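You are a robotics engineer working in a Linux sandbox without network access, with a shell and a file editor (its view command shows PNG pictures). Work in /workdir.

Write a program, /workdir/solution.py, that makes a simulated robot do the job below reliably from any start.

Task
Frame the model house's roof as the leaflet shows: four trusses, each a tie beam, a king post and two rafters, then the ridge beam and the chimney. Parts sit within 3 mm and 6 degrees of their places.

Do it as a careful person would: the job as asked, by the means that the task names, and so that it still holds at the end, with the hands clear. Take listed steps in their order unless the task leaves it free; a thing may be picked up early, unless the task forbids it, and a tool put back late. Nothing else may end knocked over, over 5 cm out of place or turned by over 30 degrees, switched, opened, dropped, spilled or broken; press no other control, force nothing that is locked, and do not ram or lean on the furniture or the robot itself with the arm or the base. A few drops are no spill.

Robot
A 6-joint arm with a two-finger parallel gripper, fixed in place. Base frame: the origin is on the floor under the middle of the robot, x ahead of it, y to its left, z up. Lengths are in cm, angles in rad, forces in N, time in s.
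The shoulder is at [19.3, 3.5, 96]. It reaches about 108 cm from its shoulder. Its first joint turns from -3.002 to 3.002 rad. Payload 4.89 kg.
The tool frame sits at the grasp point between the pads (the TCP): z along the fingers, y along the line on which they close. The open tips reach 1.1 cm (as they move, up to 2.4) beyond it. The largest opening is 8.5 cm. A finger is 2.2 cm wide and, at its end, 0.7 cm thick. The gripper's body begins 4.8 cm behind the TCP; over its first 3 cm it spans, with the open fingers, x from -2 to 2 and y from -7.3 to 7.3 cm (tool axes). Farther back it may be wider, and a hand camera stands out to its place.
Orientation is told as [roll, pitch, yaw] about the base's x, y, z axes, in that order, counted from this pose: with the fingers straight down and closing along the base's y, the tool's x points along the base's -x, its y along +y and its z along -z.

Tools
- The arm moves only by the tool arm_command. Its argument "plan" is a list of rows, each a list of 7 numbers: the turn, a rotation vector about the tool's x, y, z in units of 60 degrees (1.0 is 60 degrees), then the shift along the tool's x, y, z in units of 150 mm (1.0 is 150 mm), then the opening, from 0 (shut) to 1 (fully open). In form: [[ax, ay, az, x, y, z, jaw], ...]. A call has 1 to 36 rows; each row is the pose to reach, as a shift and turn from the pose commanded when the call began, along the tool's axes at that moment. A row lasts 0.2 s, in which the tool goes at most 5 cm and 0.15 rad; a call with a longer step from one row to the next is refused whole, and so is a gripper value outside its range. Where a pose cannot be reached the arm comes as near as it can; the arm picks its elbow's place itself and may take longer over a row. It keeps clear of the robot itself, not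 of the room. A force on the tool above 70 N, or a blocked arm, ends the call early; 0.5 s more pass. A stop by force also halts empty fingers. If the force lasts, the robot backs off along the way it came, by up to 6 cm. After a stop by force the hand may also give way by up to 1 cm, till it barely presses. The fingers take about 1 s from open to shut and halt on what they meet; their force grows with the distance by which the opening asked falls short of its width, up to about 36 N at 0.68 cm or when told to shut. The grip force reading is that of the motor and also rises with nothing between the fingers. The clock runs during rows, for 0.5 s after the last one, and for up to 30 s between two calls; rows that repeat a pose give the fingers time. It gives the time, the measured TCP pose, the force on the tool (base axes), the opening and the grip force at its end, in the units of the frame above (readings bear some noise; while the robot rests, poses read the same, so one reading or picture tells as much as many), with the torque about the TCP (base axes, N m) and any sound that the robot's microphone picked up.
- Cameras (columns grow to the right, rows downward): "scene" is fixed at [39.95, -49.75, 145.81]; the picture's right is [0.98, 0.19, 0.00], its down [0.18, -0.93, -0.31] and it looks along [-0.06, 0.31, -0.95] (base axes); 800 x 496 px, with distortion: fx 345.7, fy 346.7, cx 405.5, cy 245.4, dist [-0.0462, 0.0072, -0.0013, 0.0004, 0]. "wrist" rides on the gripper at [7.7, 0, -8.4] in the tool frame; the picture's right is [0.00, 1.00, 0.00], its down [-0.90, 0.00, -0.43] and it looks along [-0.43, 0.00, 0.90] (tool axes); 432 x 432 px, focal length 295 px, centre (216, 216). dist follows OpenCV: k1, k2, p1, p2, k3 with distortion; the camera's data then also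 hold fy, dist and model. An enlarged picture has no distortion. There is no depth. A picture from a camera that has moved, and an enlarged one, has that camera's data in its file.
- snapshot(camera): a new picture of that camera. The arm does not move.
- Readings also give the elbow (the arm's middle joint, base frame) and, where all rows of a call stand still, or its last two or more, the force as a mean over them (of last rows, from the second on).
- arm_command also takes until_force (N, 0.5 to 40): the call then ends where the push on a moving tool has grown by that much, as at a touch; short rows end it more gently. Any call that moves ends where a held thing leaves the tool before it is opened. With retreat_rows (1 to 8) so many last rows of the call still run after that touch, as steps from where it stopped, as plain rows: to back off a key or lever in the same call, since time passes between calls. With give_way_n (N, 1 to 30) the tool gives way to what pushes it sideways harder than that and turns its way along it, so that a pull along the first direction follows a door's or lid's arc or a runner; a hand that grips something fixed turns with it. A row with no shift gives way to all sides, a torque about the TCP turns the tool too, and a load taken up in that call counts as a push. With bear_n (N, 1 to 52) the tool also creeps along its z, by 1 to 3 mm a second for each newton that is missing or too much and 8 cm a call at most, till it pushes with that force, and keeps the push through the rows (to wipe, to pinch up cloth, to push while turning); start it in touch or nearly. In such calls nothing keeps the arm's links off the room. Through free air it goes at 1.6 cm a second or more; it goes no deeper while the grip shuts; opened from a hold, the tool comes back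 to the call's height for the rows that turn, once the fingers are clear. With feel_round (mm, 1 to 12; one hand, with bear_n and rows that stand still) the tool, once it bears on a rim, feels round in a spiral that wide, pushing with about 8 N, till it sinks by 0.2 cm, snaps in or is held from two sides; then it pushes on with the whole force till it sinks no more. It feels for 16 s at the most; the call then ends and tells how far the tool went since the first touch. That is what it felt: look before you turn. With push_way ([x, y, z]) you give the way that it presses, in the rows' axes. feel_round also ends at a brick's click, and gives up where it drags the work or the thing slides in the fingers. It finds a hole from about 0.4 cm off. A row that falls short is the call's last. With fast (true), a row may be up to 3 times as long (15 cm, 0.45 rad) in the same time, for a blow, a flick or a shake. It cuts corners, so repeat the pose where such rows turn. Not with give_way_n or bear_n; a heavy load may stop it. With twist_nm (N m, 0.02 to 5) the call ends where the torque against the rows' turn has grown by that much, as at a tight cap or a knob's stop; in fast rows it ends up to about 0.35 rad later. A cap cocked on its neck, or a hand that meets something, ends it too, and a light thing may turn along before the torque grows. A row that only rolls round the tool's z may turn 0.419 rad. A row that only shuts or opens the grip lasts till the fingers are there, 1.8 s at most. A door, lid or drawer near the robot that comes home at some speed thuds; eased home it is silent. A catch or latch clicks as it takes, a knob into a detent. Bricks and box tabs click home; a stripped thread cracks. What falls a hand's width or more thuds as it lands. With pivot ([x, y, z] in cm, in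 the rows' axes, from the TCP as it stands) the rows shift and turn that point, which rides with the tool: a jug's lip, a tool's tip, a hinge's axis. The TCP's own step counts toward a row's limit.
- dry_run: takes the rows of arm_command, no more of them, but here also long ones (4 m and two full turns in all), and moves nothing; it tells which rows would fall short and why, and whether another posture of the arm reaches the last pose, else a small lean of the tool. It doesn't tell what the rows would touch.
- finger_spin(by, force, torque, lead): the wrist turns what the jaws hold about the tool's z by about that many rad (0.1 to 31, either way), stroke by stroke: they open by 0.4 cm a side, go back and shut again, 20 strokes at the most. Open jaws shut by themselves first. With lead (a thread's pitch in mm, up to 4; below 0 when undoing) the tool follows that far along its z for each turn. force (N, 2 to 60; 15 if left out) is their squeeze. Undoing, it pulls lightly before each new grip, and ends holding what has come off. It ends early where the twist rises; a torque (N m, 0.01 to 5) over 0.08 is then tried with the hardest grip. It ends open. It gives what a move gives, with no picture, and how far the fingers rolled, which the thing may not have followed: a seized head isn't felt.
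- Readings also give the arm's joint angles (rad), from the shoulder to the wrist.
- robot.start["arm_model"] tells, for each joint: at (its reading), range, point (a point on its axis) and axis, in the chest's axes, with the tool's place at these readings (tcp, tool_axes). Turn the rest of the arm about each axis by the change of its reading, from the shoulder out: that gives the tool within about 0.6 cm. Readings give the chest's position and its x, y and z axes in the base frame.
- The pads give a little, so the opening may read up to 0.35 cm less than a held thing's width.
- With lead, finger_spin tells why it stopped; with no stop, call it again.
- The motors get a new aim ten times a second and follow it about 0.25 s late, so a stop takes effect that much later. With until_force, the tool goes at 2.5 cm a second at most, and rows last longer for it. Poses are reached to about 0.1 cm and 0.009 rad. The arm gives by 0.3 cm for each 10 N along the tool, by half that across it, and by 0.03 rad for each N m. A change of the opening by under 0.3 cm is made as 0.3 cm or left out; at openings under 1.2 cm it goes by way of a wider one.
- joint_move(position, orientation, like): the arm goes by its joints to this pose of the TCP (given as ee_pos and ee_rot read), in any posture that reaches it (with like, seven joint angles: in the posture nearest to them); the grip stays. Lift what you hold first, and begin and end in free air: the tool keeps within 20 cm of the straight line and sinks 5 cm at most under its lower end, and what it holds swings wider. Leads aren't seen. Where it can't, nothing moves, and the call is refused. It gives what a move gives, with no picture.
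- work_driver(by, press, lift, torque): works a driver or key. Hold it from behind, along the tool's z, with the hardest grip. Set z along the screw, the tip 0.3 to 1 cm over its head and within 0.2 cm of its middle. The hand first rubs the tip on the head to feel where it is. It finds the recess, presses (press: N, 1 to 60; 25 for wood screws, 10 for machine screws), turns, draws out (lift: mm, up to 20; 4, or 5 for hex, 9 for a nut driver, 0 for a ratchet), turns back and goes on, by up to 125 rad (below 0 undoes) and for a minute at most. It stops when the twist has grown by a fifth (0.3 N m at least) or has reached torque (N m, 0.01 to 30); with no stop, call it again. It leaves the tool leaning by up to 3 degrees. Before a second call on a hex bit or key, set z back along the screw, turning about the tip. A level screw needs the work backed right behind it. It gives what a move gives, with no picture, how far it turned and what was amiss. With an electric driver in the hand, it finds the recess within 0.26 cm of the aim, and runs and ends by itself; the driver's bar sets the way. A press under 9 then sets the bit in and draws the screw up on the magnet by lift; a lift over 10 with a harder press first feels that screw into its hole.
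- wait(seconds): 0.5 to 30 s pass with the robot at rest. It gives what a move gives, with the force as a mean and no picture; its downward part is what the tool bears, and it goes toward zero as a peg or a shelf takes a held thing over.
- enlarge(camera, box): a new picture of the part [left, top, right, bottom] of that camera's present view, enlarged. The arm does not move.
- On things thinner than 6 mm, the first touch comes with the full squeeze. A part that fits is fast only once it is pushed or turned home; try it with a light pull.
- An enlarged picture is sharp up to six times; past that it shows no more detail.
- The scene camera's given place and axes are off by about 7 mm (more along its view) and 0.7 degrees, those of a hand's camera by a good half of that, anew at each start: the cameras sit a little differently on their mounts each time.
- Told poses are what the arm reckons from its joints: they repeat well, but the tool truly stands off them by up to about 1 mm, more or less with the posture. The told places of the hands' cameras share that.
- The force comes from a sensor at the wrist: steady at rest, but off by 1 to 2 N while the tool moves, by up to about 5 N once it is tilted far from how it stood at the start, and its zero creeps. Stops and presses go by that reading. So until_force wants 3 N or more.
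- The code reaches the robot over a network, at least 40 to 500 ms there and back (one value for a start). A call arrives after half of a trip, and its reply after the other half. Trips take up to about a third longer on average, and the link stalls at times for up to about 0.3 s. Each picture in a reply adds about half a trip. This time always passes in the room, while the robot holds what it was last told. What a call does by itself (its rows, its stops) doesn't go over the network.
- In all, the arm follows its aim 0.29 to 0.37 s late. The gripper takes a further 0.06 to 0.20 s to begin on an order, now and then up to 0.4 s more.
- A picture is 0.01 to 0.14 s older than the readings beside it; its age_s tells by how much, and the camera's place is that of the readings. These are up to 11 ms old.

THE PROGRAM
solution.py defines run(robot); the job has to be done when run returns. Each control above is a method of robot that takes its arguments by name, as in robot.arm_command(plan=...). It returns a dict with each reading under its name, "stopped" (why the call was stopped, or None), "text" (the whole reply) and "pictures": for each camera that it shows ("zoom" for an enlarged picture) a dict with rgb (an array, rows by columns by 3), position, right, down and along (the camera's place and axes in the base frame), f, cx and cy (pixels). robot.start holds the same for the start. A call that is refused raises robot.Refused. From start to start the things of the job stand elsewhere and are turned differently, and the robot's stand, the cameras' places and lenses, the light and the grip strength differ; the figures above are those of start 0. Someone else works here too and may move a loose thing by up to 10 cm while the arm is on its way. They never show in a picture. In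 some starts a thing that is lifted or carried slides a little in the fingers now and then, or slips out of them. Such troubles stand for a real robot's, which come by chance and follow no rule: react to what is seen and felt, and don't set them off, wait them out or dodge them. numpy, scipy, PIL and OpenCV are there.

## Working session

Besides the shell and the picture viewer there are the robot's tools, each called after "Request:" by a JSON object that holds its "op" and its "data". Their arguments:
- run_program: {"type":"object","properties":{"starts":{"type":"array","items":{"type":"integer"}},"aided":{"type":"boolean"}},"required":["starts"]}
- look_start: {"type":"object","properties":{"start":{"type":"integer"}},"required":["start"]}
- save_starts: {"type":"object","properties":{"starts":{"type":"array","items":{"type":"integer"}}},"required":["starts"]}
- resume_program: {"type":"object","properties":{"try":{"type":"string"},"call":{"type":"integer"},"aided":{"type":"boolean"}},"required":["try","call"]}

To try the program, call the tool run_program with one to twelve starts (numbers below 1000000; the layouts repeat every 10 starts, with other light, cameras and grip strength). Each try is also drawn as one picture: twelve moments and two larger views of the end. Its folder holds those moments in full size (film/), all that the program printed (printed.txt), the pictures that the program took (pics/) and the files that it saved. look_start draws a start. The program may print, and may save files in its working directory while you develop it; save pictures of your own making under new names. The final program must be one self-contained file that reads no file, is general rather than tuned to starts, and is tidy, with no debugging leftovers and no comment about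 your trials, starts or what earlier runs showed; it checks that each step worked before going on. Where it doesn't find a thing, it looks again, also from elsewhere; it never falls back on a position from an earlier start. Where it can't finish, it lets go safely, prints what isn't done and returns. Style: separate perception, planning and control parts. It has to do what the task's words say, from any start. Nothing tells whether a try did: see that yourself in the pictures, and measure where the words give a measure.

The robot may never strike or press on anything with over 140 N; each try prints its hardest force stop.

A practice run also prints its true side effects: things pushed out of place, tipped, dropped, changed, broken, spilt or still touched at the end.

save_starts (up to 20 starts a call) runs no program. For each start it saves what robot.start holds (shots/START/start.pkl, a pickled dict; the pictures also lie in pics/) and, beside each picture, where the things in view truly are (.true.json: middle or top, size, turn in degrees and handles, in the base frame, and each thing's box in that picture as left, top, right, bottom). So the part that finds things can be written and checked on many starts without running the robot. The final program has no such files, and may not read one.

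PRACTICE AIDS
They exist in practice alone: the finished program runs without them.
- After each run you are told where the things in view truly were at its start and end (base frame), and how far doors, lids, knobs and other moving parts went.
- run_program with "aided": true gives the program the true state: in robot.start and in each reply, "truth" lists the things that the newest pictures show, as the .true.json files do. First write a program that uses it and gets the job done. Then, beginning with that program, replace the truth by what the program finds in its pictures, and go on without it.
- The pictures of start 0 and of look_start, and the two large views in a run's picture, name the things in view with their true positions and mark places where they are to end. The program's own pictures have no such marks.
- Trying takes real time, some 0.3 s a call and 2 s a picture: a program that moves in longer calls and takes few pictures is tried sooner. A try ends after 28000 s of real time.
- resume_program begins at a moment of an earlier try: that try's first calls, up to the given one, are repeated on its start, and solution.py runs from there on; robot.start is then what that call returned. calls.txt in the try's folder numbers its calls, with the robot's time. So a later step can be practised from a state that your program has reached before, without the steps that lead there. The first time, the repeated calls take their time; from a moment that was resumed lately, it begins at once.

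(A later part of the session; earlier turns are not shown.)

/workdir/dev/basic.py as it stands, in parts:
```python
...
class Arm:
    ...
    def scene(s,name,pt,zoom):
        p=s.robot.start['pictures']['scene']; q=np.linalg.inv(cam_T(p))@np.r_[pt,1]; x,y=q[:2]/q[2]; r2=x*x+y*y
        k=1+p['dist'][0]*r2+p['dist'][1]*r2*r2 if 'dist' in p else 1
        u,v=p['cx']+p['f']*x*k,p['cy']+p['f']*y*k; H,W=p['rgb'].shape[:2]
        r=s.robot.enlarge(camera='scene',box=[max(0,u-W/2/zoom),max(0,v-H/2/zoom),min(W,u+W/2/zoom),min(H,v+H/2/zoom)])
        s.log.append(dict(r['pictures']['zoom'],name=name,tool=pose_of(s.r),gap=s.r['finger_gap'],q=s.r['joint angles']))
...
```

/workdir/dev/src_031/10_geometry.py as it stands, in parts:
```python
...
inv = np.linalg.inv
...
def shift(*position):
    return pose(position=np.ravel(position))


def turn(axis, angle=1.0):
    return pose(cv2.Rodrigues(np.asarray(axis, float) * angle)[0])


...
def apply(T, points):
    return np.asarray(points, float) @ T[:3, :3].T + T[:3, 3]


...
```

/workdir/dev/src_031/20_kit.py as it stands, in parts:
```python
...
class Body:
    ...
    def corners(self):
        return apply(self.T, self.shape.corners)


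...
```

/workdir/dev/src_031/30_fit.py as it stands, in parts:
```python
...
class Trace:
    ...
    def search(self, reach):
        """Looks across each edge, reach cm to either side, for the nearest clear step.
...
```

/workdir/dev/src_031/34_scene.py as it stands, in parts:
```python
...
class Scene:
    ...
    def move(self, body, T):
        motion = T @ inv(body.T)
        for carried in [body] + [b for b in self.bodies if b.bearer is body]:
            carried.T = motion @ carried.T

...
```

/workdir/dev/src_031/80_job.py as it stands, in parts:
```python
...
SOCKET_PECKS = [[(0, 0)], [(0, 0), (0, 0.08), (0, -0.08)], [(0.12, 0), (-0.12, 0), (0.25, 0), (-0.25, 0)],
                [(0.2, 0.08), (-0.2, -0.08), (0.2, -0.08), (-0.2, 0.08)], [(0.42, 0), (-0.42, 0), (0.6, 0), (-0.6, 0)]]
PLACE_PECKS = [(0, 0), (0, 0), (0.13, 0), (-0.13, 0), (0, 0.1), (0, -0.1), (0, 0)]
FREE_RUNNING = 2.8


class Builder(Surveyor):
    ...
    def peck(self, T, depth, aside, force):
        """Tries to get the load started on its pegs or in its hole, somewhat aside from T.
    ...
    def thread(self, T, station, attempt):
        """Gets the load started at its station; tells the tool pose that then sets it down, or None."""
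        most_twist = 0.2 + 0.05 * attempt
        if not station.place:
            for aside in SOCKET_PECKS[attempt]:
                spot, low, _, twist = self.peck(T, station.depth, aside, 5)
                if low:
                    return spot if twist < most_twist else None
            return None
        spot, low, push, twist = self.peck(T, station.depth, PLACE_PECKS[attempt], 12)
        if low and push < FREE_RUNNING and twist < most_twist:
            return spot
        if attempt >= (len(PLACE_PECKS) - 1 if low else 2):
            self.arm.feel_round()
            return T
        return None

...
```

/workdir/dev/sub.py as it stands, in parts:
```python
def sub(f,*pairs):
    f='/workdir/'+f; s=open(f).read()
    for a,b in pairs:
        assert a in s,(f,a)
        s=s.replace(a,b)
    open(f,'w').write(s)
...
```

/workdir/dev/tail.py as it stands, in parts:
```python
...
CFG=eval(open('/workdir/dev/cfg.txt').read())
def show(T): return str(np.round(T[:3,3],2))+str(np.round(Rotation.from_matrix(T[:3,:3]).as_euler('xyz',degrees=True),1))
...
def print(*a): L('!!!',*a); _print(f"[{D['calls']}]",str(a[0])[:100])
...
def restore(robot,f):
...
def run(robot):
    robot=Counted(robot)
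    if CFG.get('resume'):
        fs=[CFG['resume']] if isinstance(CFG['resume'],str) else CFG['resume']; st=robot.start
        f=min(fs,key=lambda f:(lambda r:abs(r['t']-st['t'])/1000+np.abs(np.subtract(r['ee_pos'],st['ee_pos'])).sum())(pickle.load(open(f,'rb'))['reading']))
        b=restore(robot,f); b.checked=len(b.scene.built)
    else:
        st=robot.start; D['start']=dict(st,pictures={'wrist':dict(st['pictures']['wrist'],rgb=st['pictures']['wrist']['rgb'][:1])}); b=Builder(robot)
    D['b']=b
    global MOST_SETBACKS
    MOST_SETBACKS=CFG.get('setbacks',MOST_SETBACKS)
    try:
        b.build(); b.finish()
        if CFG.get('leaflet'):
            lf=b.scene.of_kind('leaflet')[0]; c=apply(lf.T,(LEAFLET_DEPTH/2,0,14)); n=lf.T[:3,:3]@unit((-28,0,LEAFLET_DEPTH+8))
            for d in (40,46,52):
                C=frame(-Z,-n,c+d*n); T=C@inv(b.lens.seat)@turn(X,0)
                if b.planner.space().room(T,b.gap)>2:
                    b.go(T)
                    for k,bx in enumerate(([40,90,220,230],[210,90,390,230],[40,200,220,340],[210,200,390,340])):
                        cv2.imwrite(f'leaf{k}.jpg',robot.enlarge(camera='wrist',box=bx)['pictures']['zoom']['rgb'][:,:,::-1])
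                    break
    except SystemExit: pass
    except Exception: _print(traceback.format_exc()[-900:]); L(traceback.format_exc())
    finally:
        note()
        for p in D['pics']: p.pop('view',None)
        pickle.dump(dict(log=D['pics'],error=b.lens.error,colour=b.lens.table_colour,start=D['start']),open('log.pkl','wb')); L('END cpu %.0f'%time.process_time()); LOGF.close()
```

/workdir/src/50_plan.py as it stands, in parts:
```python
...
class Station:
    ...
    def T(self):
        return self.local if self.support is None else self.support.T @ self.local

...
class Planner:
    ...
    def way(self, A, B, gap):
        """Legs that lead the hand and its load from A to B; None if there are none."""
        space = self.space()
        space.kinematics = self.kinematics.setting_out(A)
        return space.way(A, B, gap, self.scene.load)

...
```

View /workdir/v/a.png

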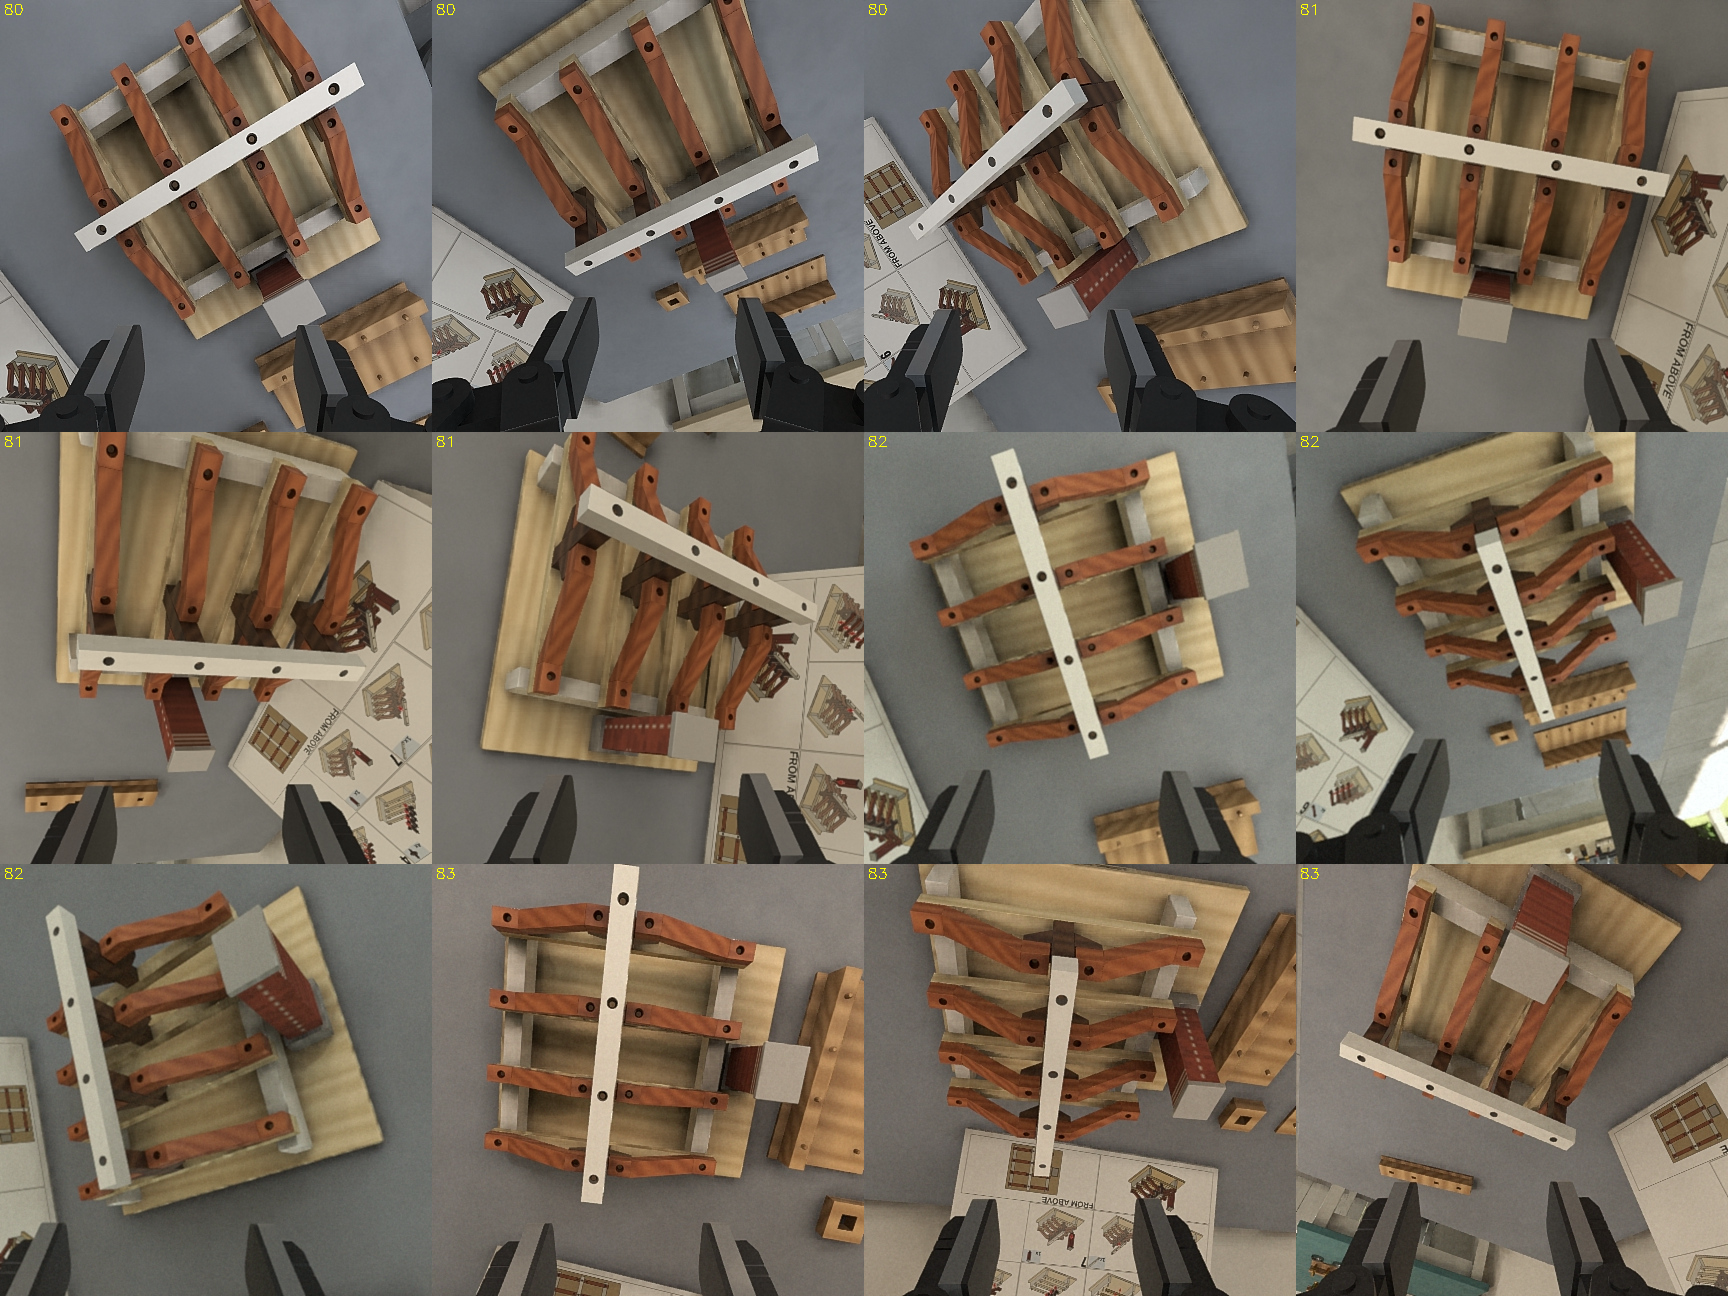

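```bash
cd /workdir && python3 -c "
import cv2,numpy as np
I=[cv2.resize(cv2.imread(f'runs/021_start56/leaf{k}.jpg'),(800,622)) for k in range(4)]
cv2.imwrite('v/a.png',np.vstack([np.hstack(I[:2]),np.hstack(I[2:])]))"
```

```text
(no output)
```

View /workdir/v/a.png

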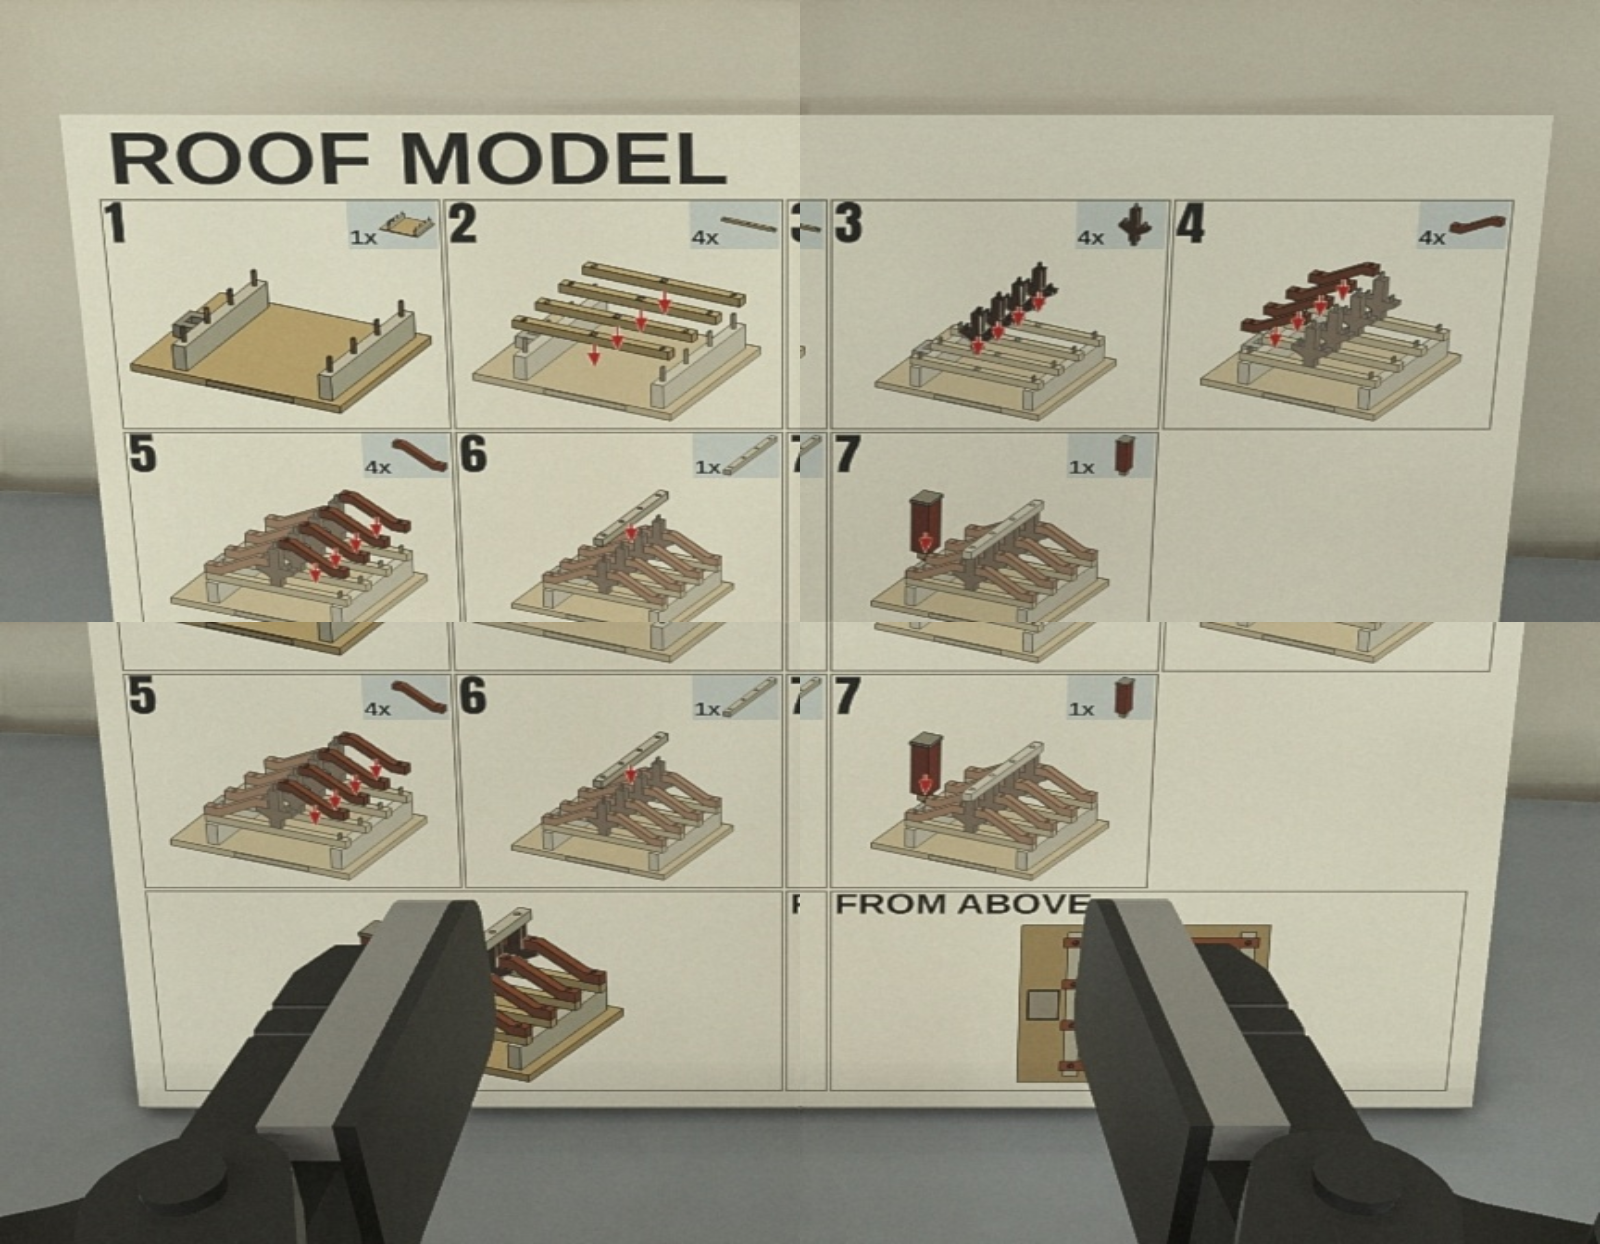

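```bash
cd /workdir && grep -l "house may have moved" runs/*/log.txt | while read f; do echo $f; grep -E "house may have moved|examine.* house " $f | cut -c1-200 | head -4; grep -B400 -m1 "house may have moved" $f | grep checkpoint | tail -1; done 2>/dev/null | tail -70
```

```text
runs/019_start25/log.txt
[317 t=612]   examine pic 117 house True 0.58 True [60.82 43.08 73.86][ -0.1   0.  -46.3] moved [-0.06  0.12  0.  ][ 0.  -0.   0.3]
[317 t=612] !!! Trying again: the house may have moved.
[289 t=559] --- checkpoint 289 built 8
runs/023_start62/log.txt
[802 t=1924]   examine pic 249 house True 0.77 True [47.64 47.01 73.95][ 0.   0.  46.1] moved [0.03 0.   0.  ][-0. -0. -0.]
[802 t=1924] !!! Trying again: the house may have moved.
[767 t=1850] --- checkpoint 767 built 17
runs/026_start70/log.txt
[332 t=788]   examine pic 105 house True 0.82 True [ 63.72 -11.96  73.94][  0.   -0.1 -90.2] moved [ 0.13 -0.21  0.  ][-0.   0.  -0.1]
[332 t=788] !!! Trying again: the house may have moved.
[414 t=980]   examine pic 130 house True 0.80 True [ 63.71 -12.78  73.99][  0.   -0.1 -89.1] moved [ 0.34  0.08 -0.  ][ 0.  -0.   0.4]
[414 t=980] !!! Trying again: the house may have moved.
[286 t=660] --- checkpoint 286 built 8
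```

```bash
cd /workdir && python3 - <<'E'
import glob,re,numpy as np
# house positions over each run: first calibrated vs. later examined; big moves of any thing
for f in sorted(glob.glob('runs/0[12][0-9]_*/log.txt')+glob.glob('runs/03*/log.txt')):
    L=open(f).read().split('\n'); out=[]
    for l in L:
        m=re.search(r'^\[(\d+) .*(follow|examine) pic \d+ (\w+) True .* moved \[([^\]]*)\]',l)
        if m:
            d=np.linalg.norm(np.array(m[4].split(),float)[:2])
            if d>1.5 and m[3] in('house','holder','post','stand','rack','chimney'): out.append((int(m[1]),m[3],round(d,1)))
        m=re.search(r'^\[(\d+) .*LOSE (\w+)',l)
        if m and m[2] in('house','holder','stand','rack','leaflet'): out.append((int(m[1]),'lose '+m[2]))
    if out: print(f.split('/')[1],out[:6])
E
grep -n -i "house\b.*\(moved\|cm\)" runs/*/printed.txt | head -5
```

```text
019_start18 [(602, 'holder', np.float64(3.1))]
021_start57 [(506, 'holder', np.float64(2.0))]
024_start51 [(196, 'lose holder')]
024_start57 [(268, 'house', np.float64(3.5))]
026_start70 [(1779, 'lose holder')]
026_start72 [(256, 'post', np.float64(3.7)), (1005, 'chimney', np.float64(2.8)), (1058, 'lose holder')]
runs/019_start25/printed.txt:2:[317] Trying again: the house may have moved.
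runs/023_start62/printed.txt:4:[802] Trying again: the house may have moved.
runs/026_start70/printed.txt:3:[332] Trying again: the house may have moved.
runs/026_start70/printed.txt:4:[414] Trying again: the house may have moved.
```

```bash
cd /workdir && dev/lg 024_start57 225 300 190 | head -70; grep -n "calibrated" runs/0*_start*/log.txt | awk -F'[:]' '{print $1,$3}' | sed -e 's/runs.//' -e 's/.log.txt//' | awk '{print $1,$5,$6,$7}' | awk '{s=substr($1,length($1),1); print s,$0}' | sort | cut -c1-60 | awk '{printf "%s | ", $0} END{print ""}' | cut -c1-100
```

```text
[226] press False twist 0.24 dF [-2.8 -0.5 10.8] short [0.06 -0.03 0.45]
[227] send 2 [8.0] False off [-0.2 0.07 -1.51] 0.052 F [0.7, 0.7, 0.2] M [-0.07, 0.0, 0.02] gap 1.4 stopped in row 2: it sank and bears again, or is held from t 
[228] press True twist 0.00 dF [-0.1 0.5 0.] short [-0.04 0.02 0.87]
[229] sight pic 99 load 0.90 slid [-0.06 0.] -0.6 house 0.95 [0.02 -0.02] off [0.04 0.05 0.7] [1. -1.5 0.1]
[233] !!! Trying again: a part slipped out of the fingers.
[233] DROP tie [45.6 48.3 101.1] house frame [4.2 3.5 27.2]
[234] grip 3.0 gap 3.0 0.0 F [-0.1, 0.5, -0.7]
[240] detect tie [([39.5, 36.2, 80.3], 0.55, False), ([45.8, 32.5, 86.2], 0.6, False), ([43.7, 63.1, 76.4], 0.53, False)] missing 0 1.5s
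[244] tell_apart 0 -> 15 FLIPPED
[244] examine pic 105 tie True 0.65 False [34.06 37.99 74.74][113.1 0.1 -23.3] moved [6.26 0.52 -4.91][104.6 5. 172.6]
[244] route tie [34.1 38. 74.7] inf [] 0.0s
[248] examine pic 107 tie False 0.41 False [43.68 63.08 76.44][-1.6 -2.5 108.6] moved [-0. 0. 0.][0. 0. -0.]
[248] LOSE tie [43.7 63.1 76.4] 0.41
[254] detect tie [] missing 1 0.1s
[262] detect tie [] missing 1 0.6s
[262] TAKE STOCK
[268] ROOF house 0.08 [-0.01 0.04] []
[268] examine pic 117 house True 0.86 True [42.37 45.92 73.94][-0. 0. -23.4] moved [3.47 -0.54 -0.01][-0.1 -0.1 19.6]
[268] ROOF house 0.87 [-0. -0.] []
[298] LOSE tie [45.8 32.5 86.2] 0.25
[298] detect tie [([46.1, 55.9, 75.8], 0.69, False)] missing 1 2.8s
[298] !!! Trying again: a tie is not to be found.
0 018_start20 [ 63.6 -11.6 | 0 019_start20 [ 63.59 -11.6 | 0 021_start50 [ 63.49 -11.58 | 0 023_star
```

```bash
cd /workdir && python3 - <<'E'
import sys; sys.path.insert(0,'dev')
from sub import *
sub('src/80_job.py',('''        if not station.place:
            for aside in SOCKET_PECKS[attempt]:
                spot, low, _, twist = self.peck(T, station.depth, aside, 5)
''','''        if not station.place:
            droop = DROOP * apply(inv(T), station.T[:3, :3] @ station.foot + station.T[:3, 3])[1]
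            for aside in SOCKET_PECKS[attempt]:
                spot, low, _, twist = self.peck(T, station.depth, np.add(aside, (0, droop)), 5)
'''))
sub('src/80_job.py',('''            droop = DROOP * apply(inv(T), station.T[:3, :3] @ station.foot + station.T[:3, 3])[1]
''','''            corners = self.scene.load.corners
            foot = corners[np.argsort(apply(T, corners)[:, 2])[:4]].mean(0)
'''),('np.add(aside, (0, droop))','np.add(aside, (0, DROOP * foot[1]))'),
('''FREE_RUNNING = 2.8
''','''# A load whose foot stands off to one side of the pads droops back towards them by this share of the way.
DROOP = 0.013
FREE_RUNNING = 2.8
'''))
sub('dev/tail.py',("        b=restore(robot,f); b.checked=len(b.scene.built)\n","""        b=restore(robot,f); b.checked=len(b.scene.built); CFG['upto']=len(b.scene.built)+CFG.get('more',99)
        if CFG.get('shove'):
            h=b.scene.house; a=RNG.uniform(0,6.28); M=shift(h.middle+CFG['shove']*np.array([np.cos(a),np.sin(a),0]))@turn(Z,RNG.uniform(-.25,.25))@shift(-h.middle); b.scene.move(h,M@h.T); D['b']=b; print('shoved',show(M))
"""))
E
ls runs/031_start85/ck4* runs/031_start84/ck4* runs/031_start82/ck4*; echo "dict(setbacks=6,more=1,resume=['/workdir/runs/031_start85/ck479.pkl','/workdir/runs/031_start84/ck494.pkl','/workdir/runs/031_start82/ck482.pkl'])" > dev/cfg.txt; dev/build.sh dev/tail.py
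```

```text
runs/031_start82/ck428.pkl
runs/031_start82/ck448.pkl
runs/031_start82/ck466.pkl
runs/031_start82/ck482.pkl
runs/031_start84/ck404.pkl
runs/031_start84/ck457.pkl
runs/031_start84/ck46.pkl
runs/031_start84/ck477.pkl
runs/031_start84/ck494.pkl
runs/031_start85/ck404.pkl
runs/031_start85/ck421.pkl
runs/031_start85/ck437.pkl
runs/031_start85/ck455.pkl
runs/031_start85/ck46.pkl
runs/031_start85/ck473.pkl
runs/031_start85/ck479.pkl
2608 solution.py
```

Request:
{"op": "resume_program", "data": {"try": "031_start85", "call": 479}}

```text
start 85: the program ran to its end; ended at 1421 s after 130 calls; force stops 0; side effects: none; picture: runs/032_start85/film.png
truly, at the start (base frame, cm): model house middle [59.7, 44.2, 77.8], turned -46.0 degrees; rafter middle [19.0, 57.6, 74.7], turned 121.0 degrees; rafter middle [44.3, 80.2, 74.7], turned 10.0 degrees; rafter middle [48.7, 58.6, 74.7], turned 14.0 degrees; rafter middle [57.9, 69.3, 74.7], turned 44.0 degrees; rafter middle [39.8, 80.0, 75.1], turned -174.0 degrees; rafter middle [17.5, 56.1, 74.7], turned 117.0 degrees; rafter middle [22.8, 78.8, 74.7], turned -10.0 degrees; rafter middle [50.8, 75.5, 74.7], turned 92.0 degrees; tie beam middle [62.1, 19.1, 74.7], turned 140.0 degrees; king post middle [81.9, 18.8, 79.5], turned -61.0 degrees; tie beam middle [75.9, 32.0, 74.7], turned 65.0 degrees; king post middle [86.0, 21.1, 79.5], turned -61.0 degrees; tie beam middle [77.6, 22.9, 74.7], turned 45.0 degrees; king post middle [90.1, 23.4, 79.5], turned -61.0 degrees; tie beam middle [101.3, 18.0, 74.7], turned -143.0 degrees
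truly, at the end (base frame, cm): model house middle [59.7, 44.2, 77.8], turned -46.0 degrees; rafter middle [19.0, 57.6, 74.7], turned 121.0 degrees; rafter middle [59.2, 49.1, 83.2], turned 134.0 degrees; rafter middle [50.5, 40.9, 83.2], turned 134.0 degrees; rafter middle [63.6, 53.2, 83.2], turned 133.0 degrees; rafter middle [17.5, 56.1, 74.7], turned 117.0 degrees; rafter middle [54.9, 45.0, 83.2], turned 133.0 degrees; rafter middle [58.3, 32.7, 83.2], turned -46.0 degrees; tie beam middle [58.7, 40.9, 79.9], turned -47.0 degrees; king post middle [54.4, 36.8, 84.3], turned -46.0 degrees; tie beam middle [54.4, 36.8, 79.9], turned -46.0 degrees; king post middle [58.7, 40.9, 84.3], turned -47.0 degrees; tie beam middle [63.1, 45.1, 79.9], turned 133.0 degrees; king post middle [63.1, 45.1, 84.3], turned -47.0 degrees; tie beam middle [67.4, 49.1, 79.9], turned -46.0 degrees; king post middle [67.4, 49.1, 84.3], turned -47.0 degrees
[539] Trying again: the rafter does not go into its place.
```

Request:
{"op": "resume_program", "data": {"try": "031_start84", "call": 494}}

```text
start 84: the program ran to its end; ended at 1138 s after 41 calls; force stops 0; side effects: none; picture: runs/033_start84/film.png
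truly, at the start (base frame, cm): model house middle [55.5, 48.5, 77.8], turned -45.0 degrees; rafter middle [23.7, 55.9, 74.7], turned 132.0 degrees; rafter middle [35.1, 45.8, 74.7], turned 121.0 degrees; rafter middle [31.9, 61.4, 75.8], turned 5.0 degrees; rafter middle [62.3, 68.9, 74.7], turned -24.0 degrees; rafter middle [13.2, 74.8, 74.7], turned 22.0 degrees; rafter middle [43.8, 82.1, 74.7], turned -168.0 degrees; rafter middle [27.9, 71.9, 75.3], turned -51.0 degrees; rafter middle [54.2, 81.7, 74.7], turned 42.0 degrees; tie beam middle [62.1, 29.2, 74.7], turned 41.0 degrees; king post middle [78.6, 13.0, 79.5], turned -47.0 degrees; tie beam middle [74.7, 31.3, 74.7], turned -126.0 degrees; king post middle [82.0, 16.2, 79.5], turned -47.0 degrees; tie beam middle [84.1, 46.3, 74.7], turned 132.0 degrees; king post middle [85.5, 19.4, 79.5], turned -47.0 degrees; tie beam middle [79.4, 24.9, 74.7], turned 37.0 degrees
truly, at the end (base frame, cm): model house middle [55.5, 48.5, 77.8], turned -45.0 degrees; rafter middle [59.1, 57.7, 83.2], turned 135.0 degrees; rafter middle [54.9, 53.4, 83.2], turned 135.0 degrees; rafter middle [46.4, 45.0, 83.2], turned 135.0 degrees; rafter middle [54.3, 37.0, 83.2], turned -45.0 degrees; rafter middle [58.5, 41.2, 83.2], turned -45.0 degrees; rafter middle [43.7, 82.2, 74.7], turned -169.0 degrees; rafter middle [50.6, 49.2, 83.2], turned 135.0 degrees; rafter middle [54.2, 81.7, 74.7], turned 42.0 degrees; tie beam middle [50.3, 41.0, 79.9], turned 135.0 degrees; king post middle [63.1, 53.7, 84.3], turned -45.0 degrees; tie beam middle [54.6, 45.2, 79.9], turned 135.0 degrees; king post middle [54.6, 45.2, 84.3], turned -46.0 degrees; tie beam middle [58.8, 49.4, 79.9], turned -45.0 degrees; king post middle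 [50.4, 41.0, 84.3], turned -45.0 degrees; tie beam middle [63.1, 53.7, 79.9], turned 135.0 degrees
```

Request:
{"op": "resume_program", "data": {"try": "031_start82", "call": 482}}

```text
start 82: the program ran to its end; ended at 1262 s after 51 calls; force stops 0; side effects: none; picture: runs/034_start82/film.png
truly, at the start (base frame, cm): model house middle [46.4, 45.7, 77.8], turned 46.0 degrees; rafter middle [12.6, 59.6, 75.3], turned -141.0 degrees; rafter middle [42.9, 67.0, 74.7], turned -125.0 degrees; rafter middle [26.0, 51.2, 74.7], turned 74.0 degrees; rafter middle [34.4, 68.9, 74.7], turned 62.0 degrees; rafter middle [2.8, 62.8, 74.7], turned 142.0 degrees; rafter middle [10.8, 72.1, 77.2], turned -45.0 degrees; rafter middle [14.1, 75.5, 77.2], turned -45.0 degrees; rafter middle [20.2, 85.1, 75.0], turned 41.0 degrees; tie beam middle [53.4, 32.9, 74.7], turned 45.0 degrees; king post middle [59.6, 5.8, 79.5], turned -49.0 degrees; tie beam middle [69.1, 49.5, 74.7], turned 119.0 degrees; king post middle [63.1, 8.9, 79.5], turned -49.0 degrees; tie beam middle [56.6, 28.6, 74.7], turned -132.0 degrees; king post middle [66.7, 12.0, 79.5], turned -49.0 degrees; tie beam middle [58.7, 17.9, 74.7], turned 43.0 degrees
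truly, at the end (base frame, cm): model house middle [46.4, 45.7, 77.8], turned 46.0 degrees; rafter middle [50.2, 36.7, 83.2], turned -133.0 degrees; rafter middle [42.9, 67.0, 74.7], turned -125.0 degrees; rafter middle [37.2, 49.2, 83.2], turned -133.0 degrees; rafter middle [34.4, 68.9, 74.7], turned 62.0 degrees; rafter middle [58.0, 44.8, 83.2], turned 46.0 degrees; rafter middle [41.5, 45.0, 83.2], turned -134.0 degrees; rafter middle [45.9, 40.8, 83.2], turned -134.0 degrees; rafter middle [53.6, 48.9, 83.2], turned 46.0 degrees; tie beam middle [54.1, 40.8, 79.9], turned -134.0 degrees; king post middle [41.1, 53.3, 84.3], turned -133.0 degrees; tie beam middle [45.4, 49.0, 79.9], turned -134.0 degrees; king post middle [45.4, 49.0, 84.3], turned -134.0 degrees; tie beam middle [49.8, 44.9, 79.9], turned -134.0 degrees; king post middle [49.8, 44.9, 84.3], turned -134.0 degrees; tie beam middle [41.1, 53.2, 79.9], turned -134.0 degrees
```

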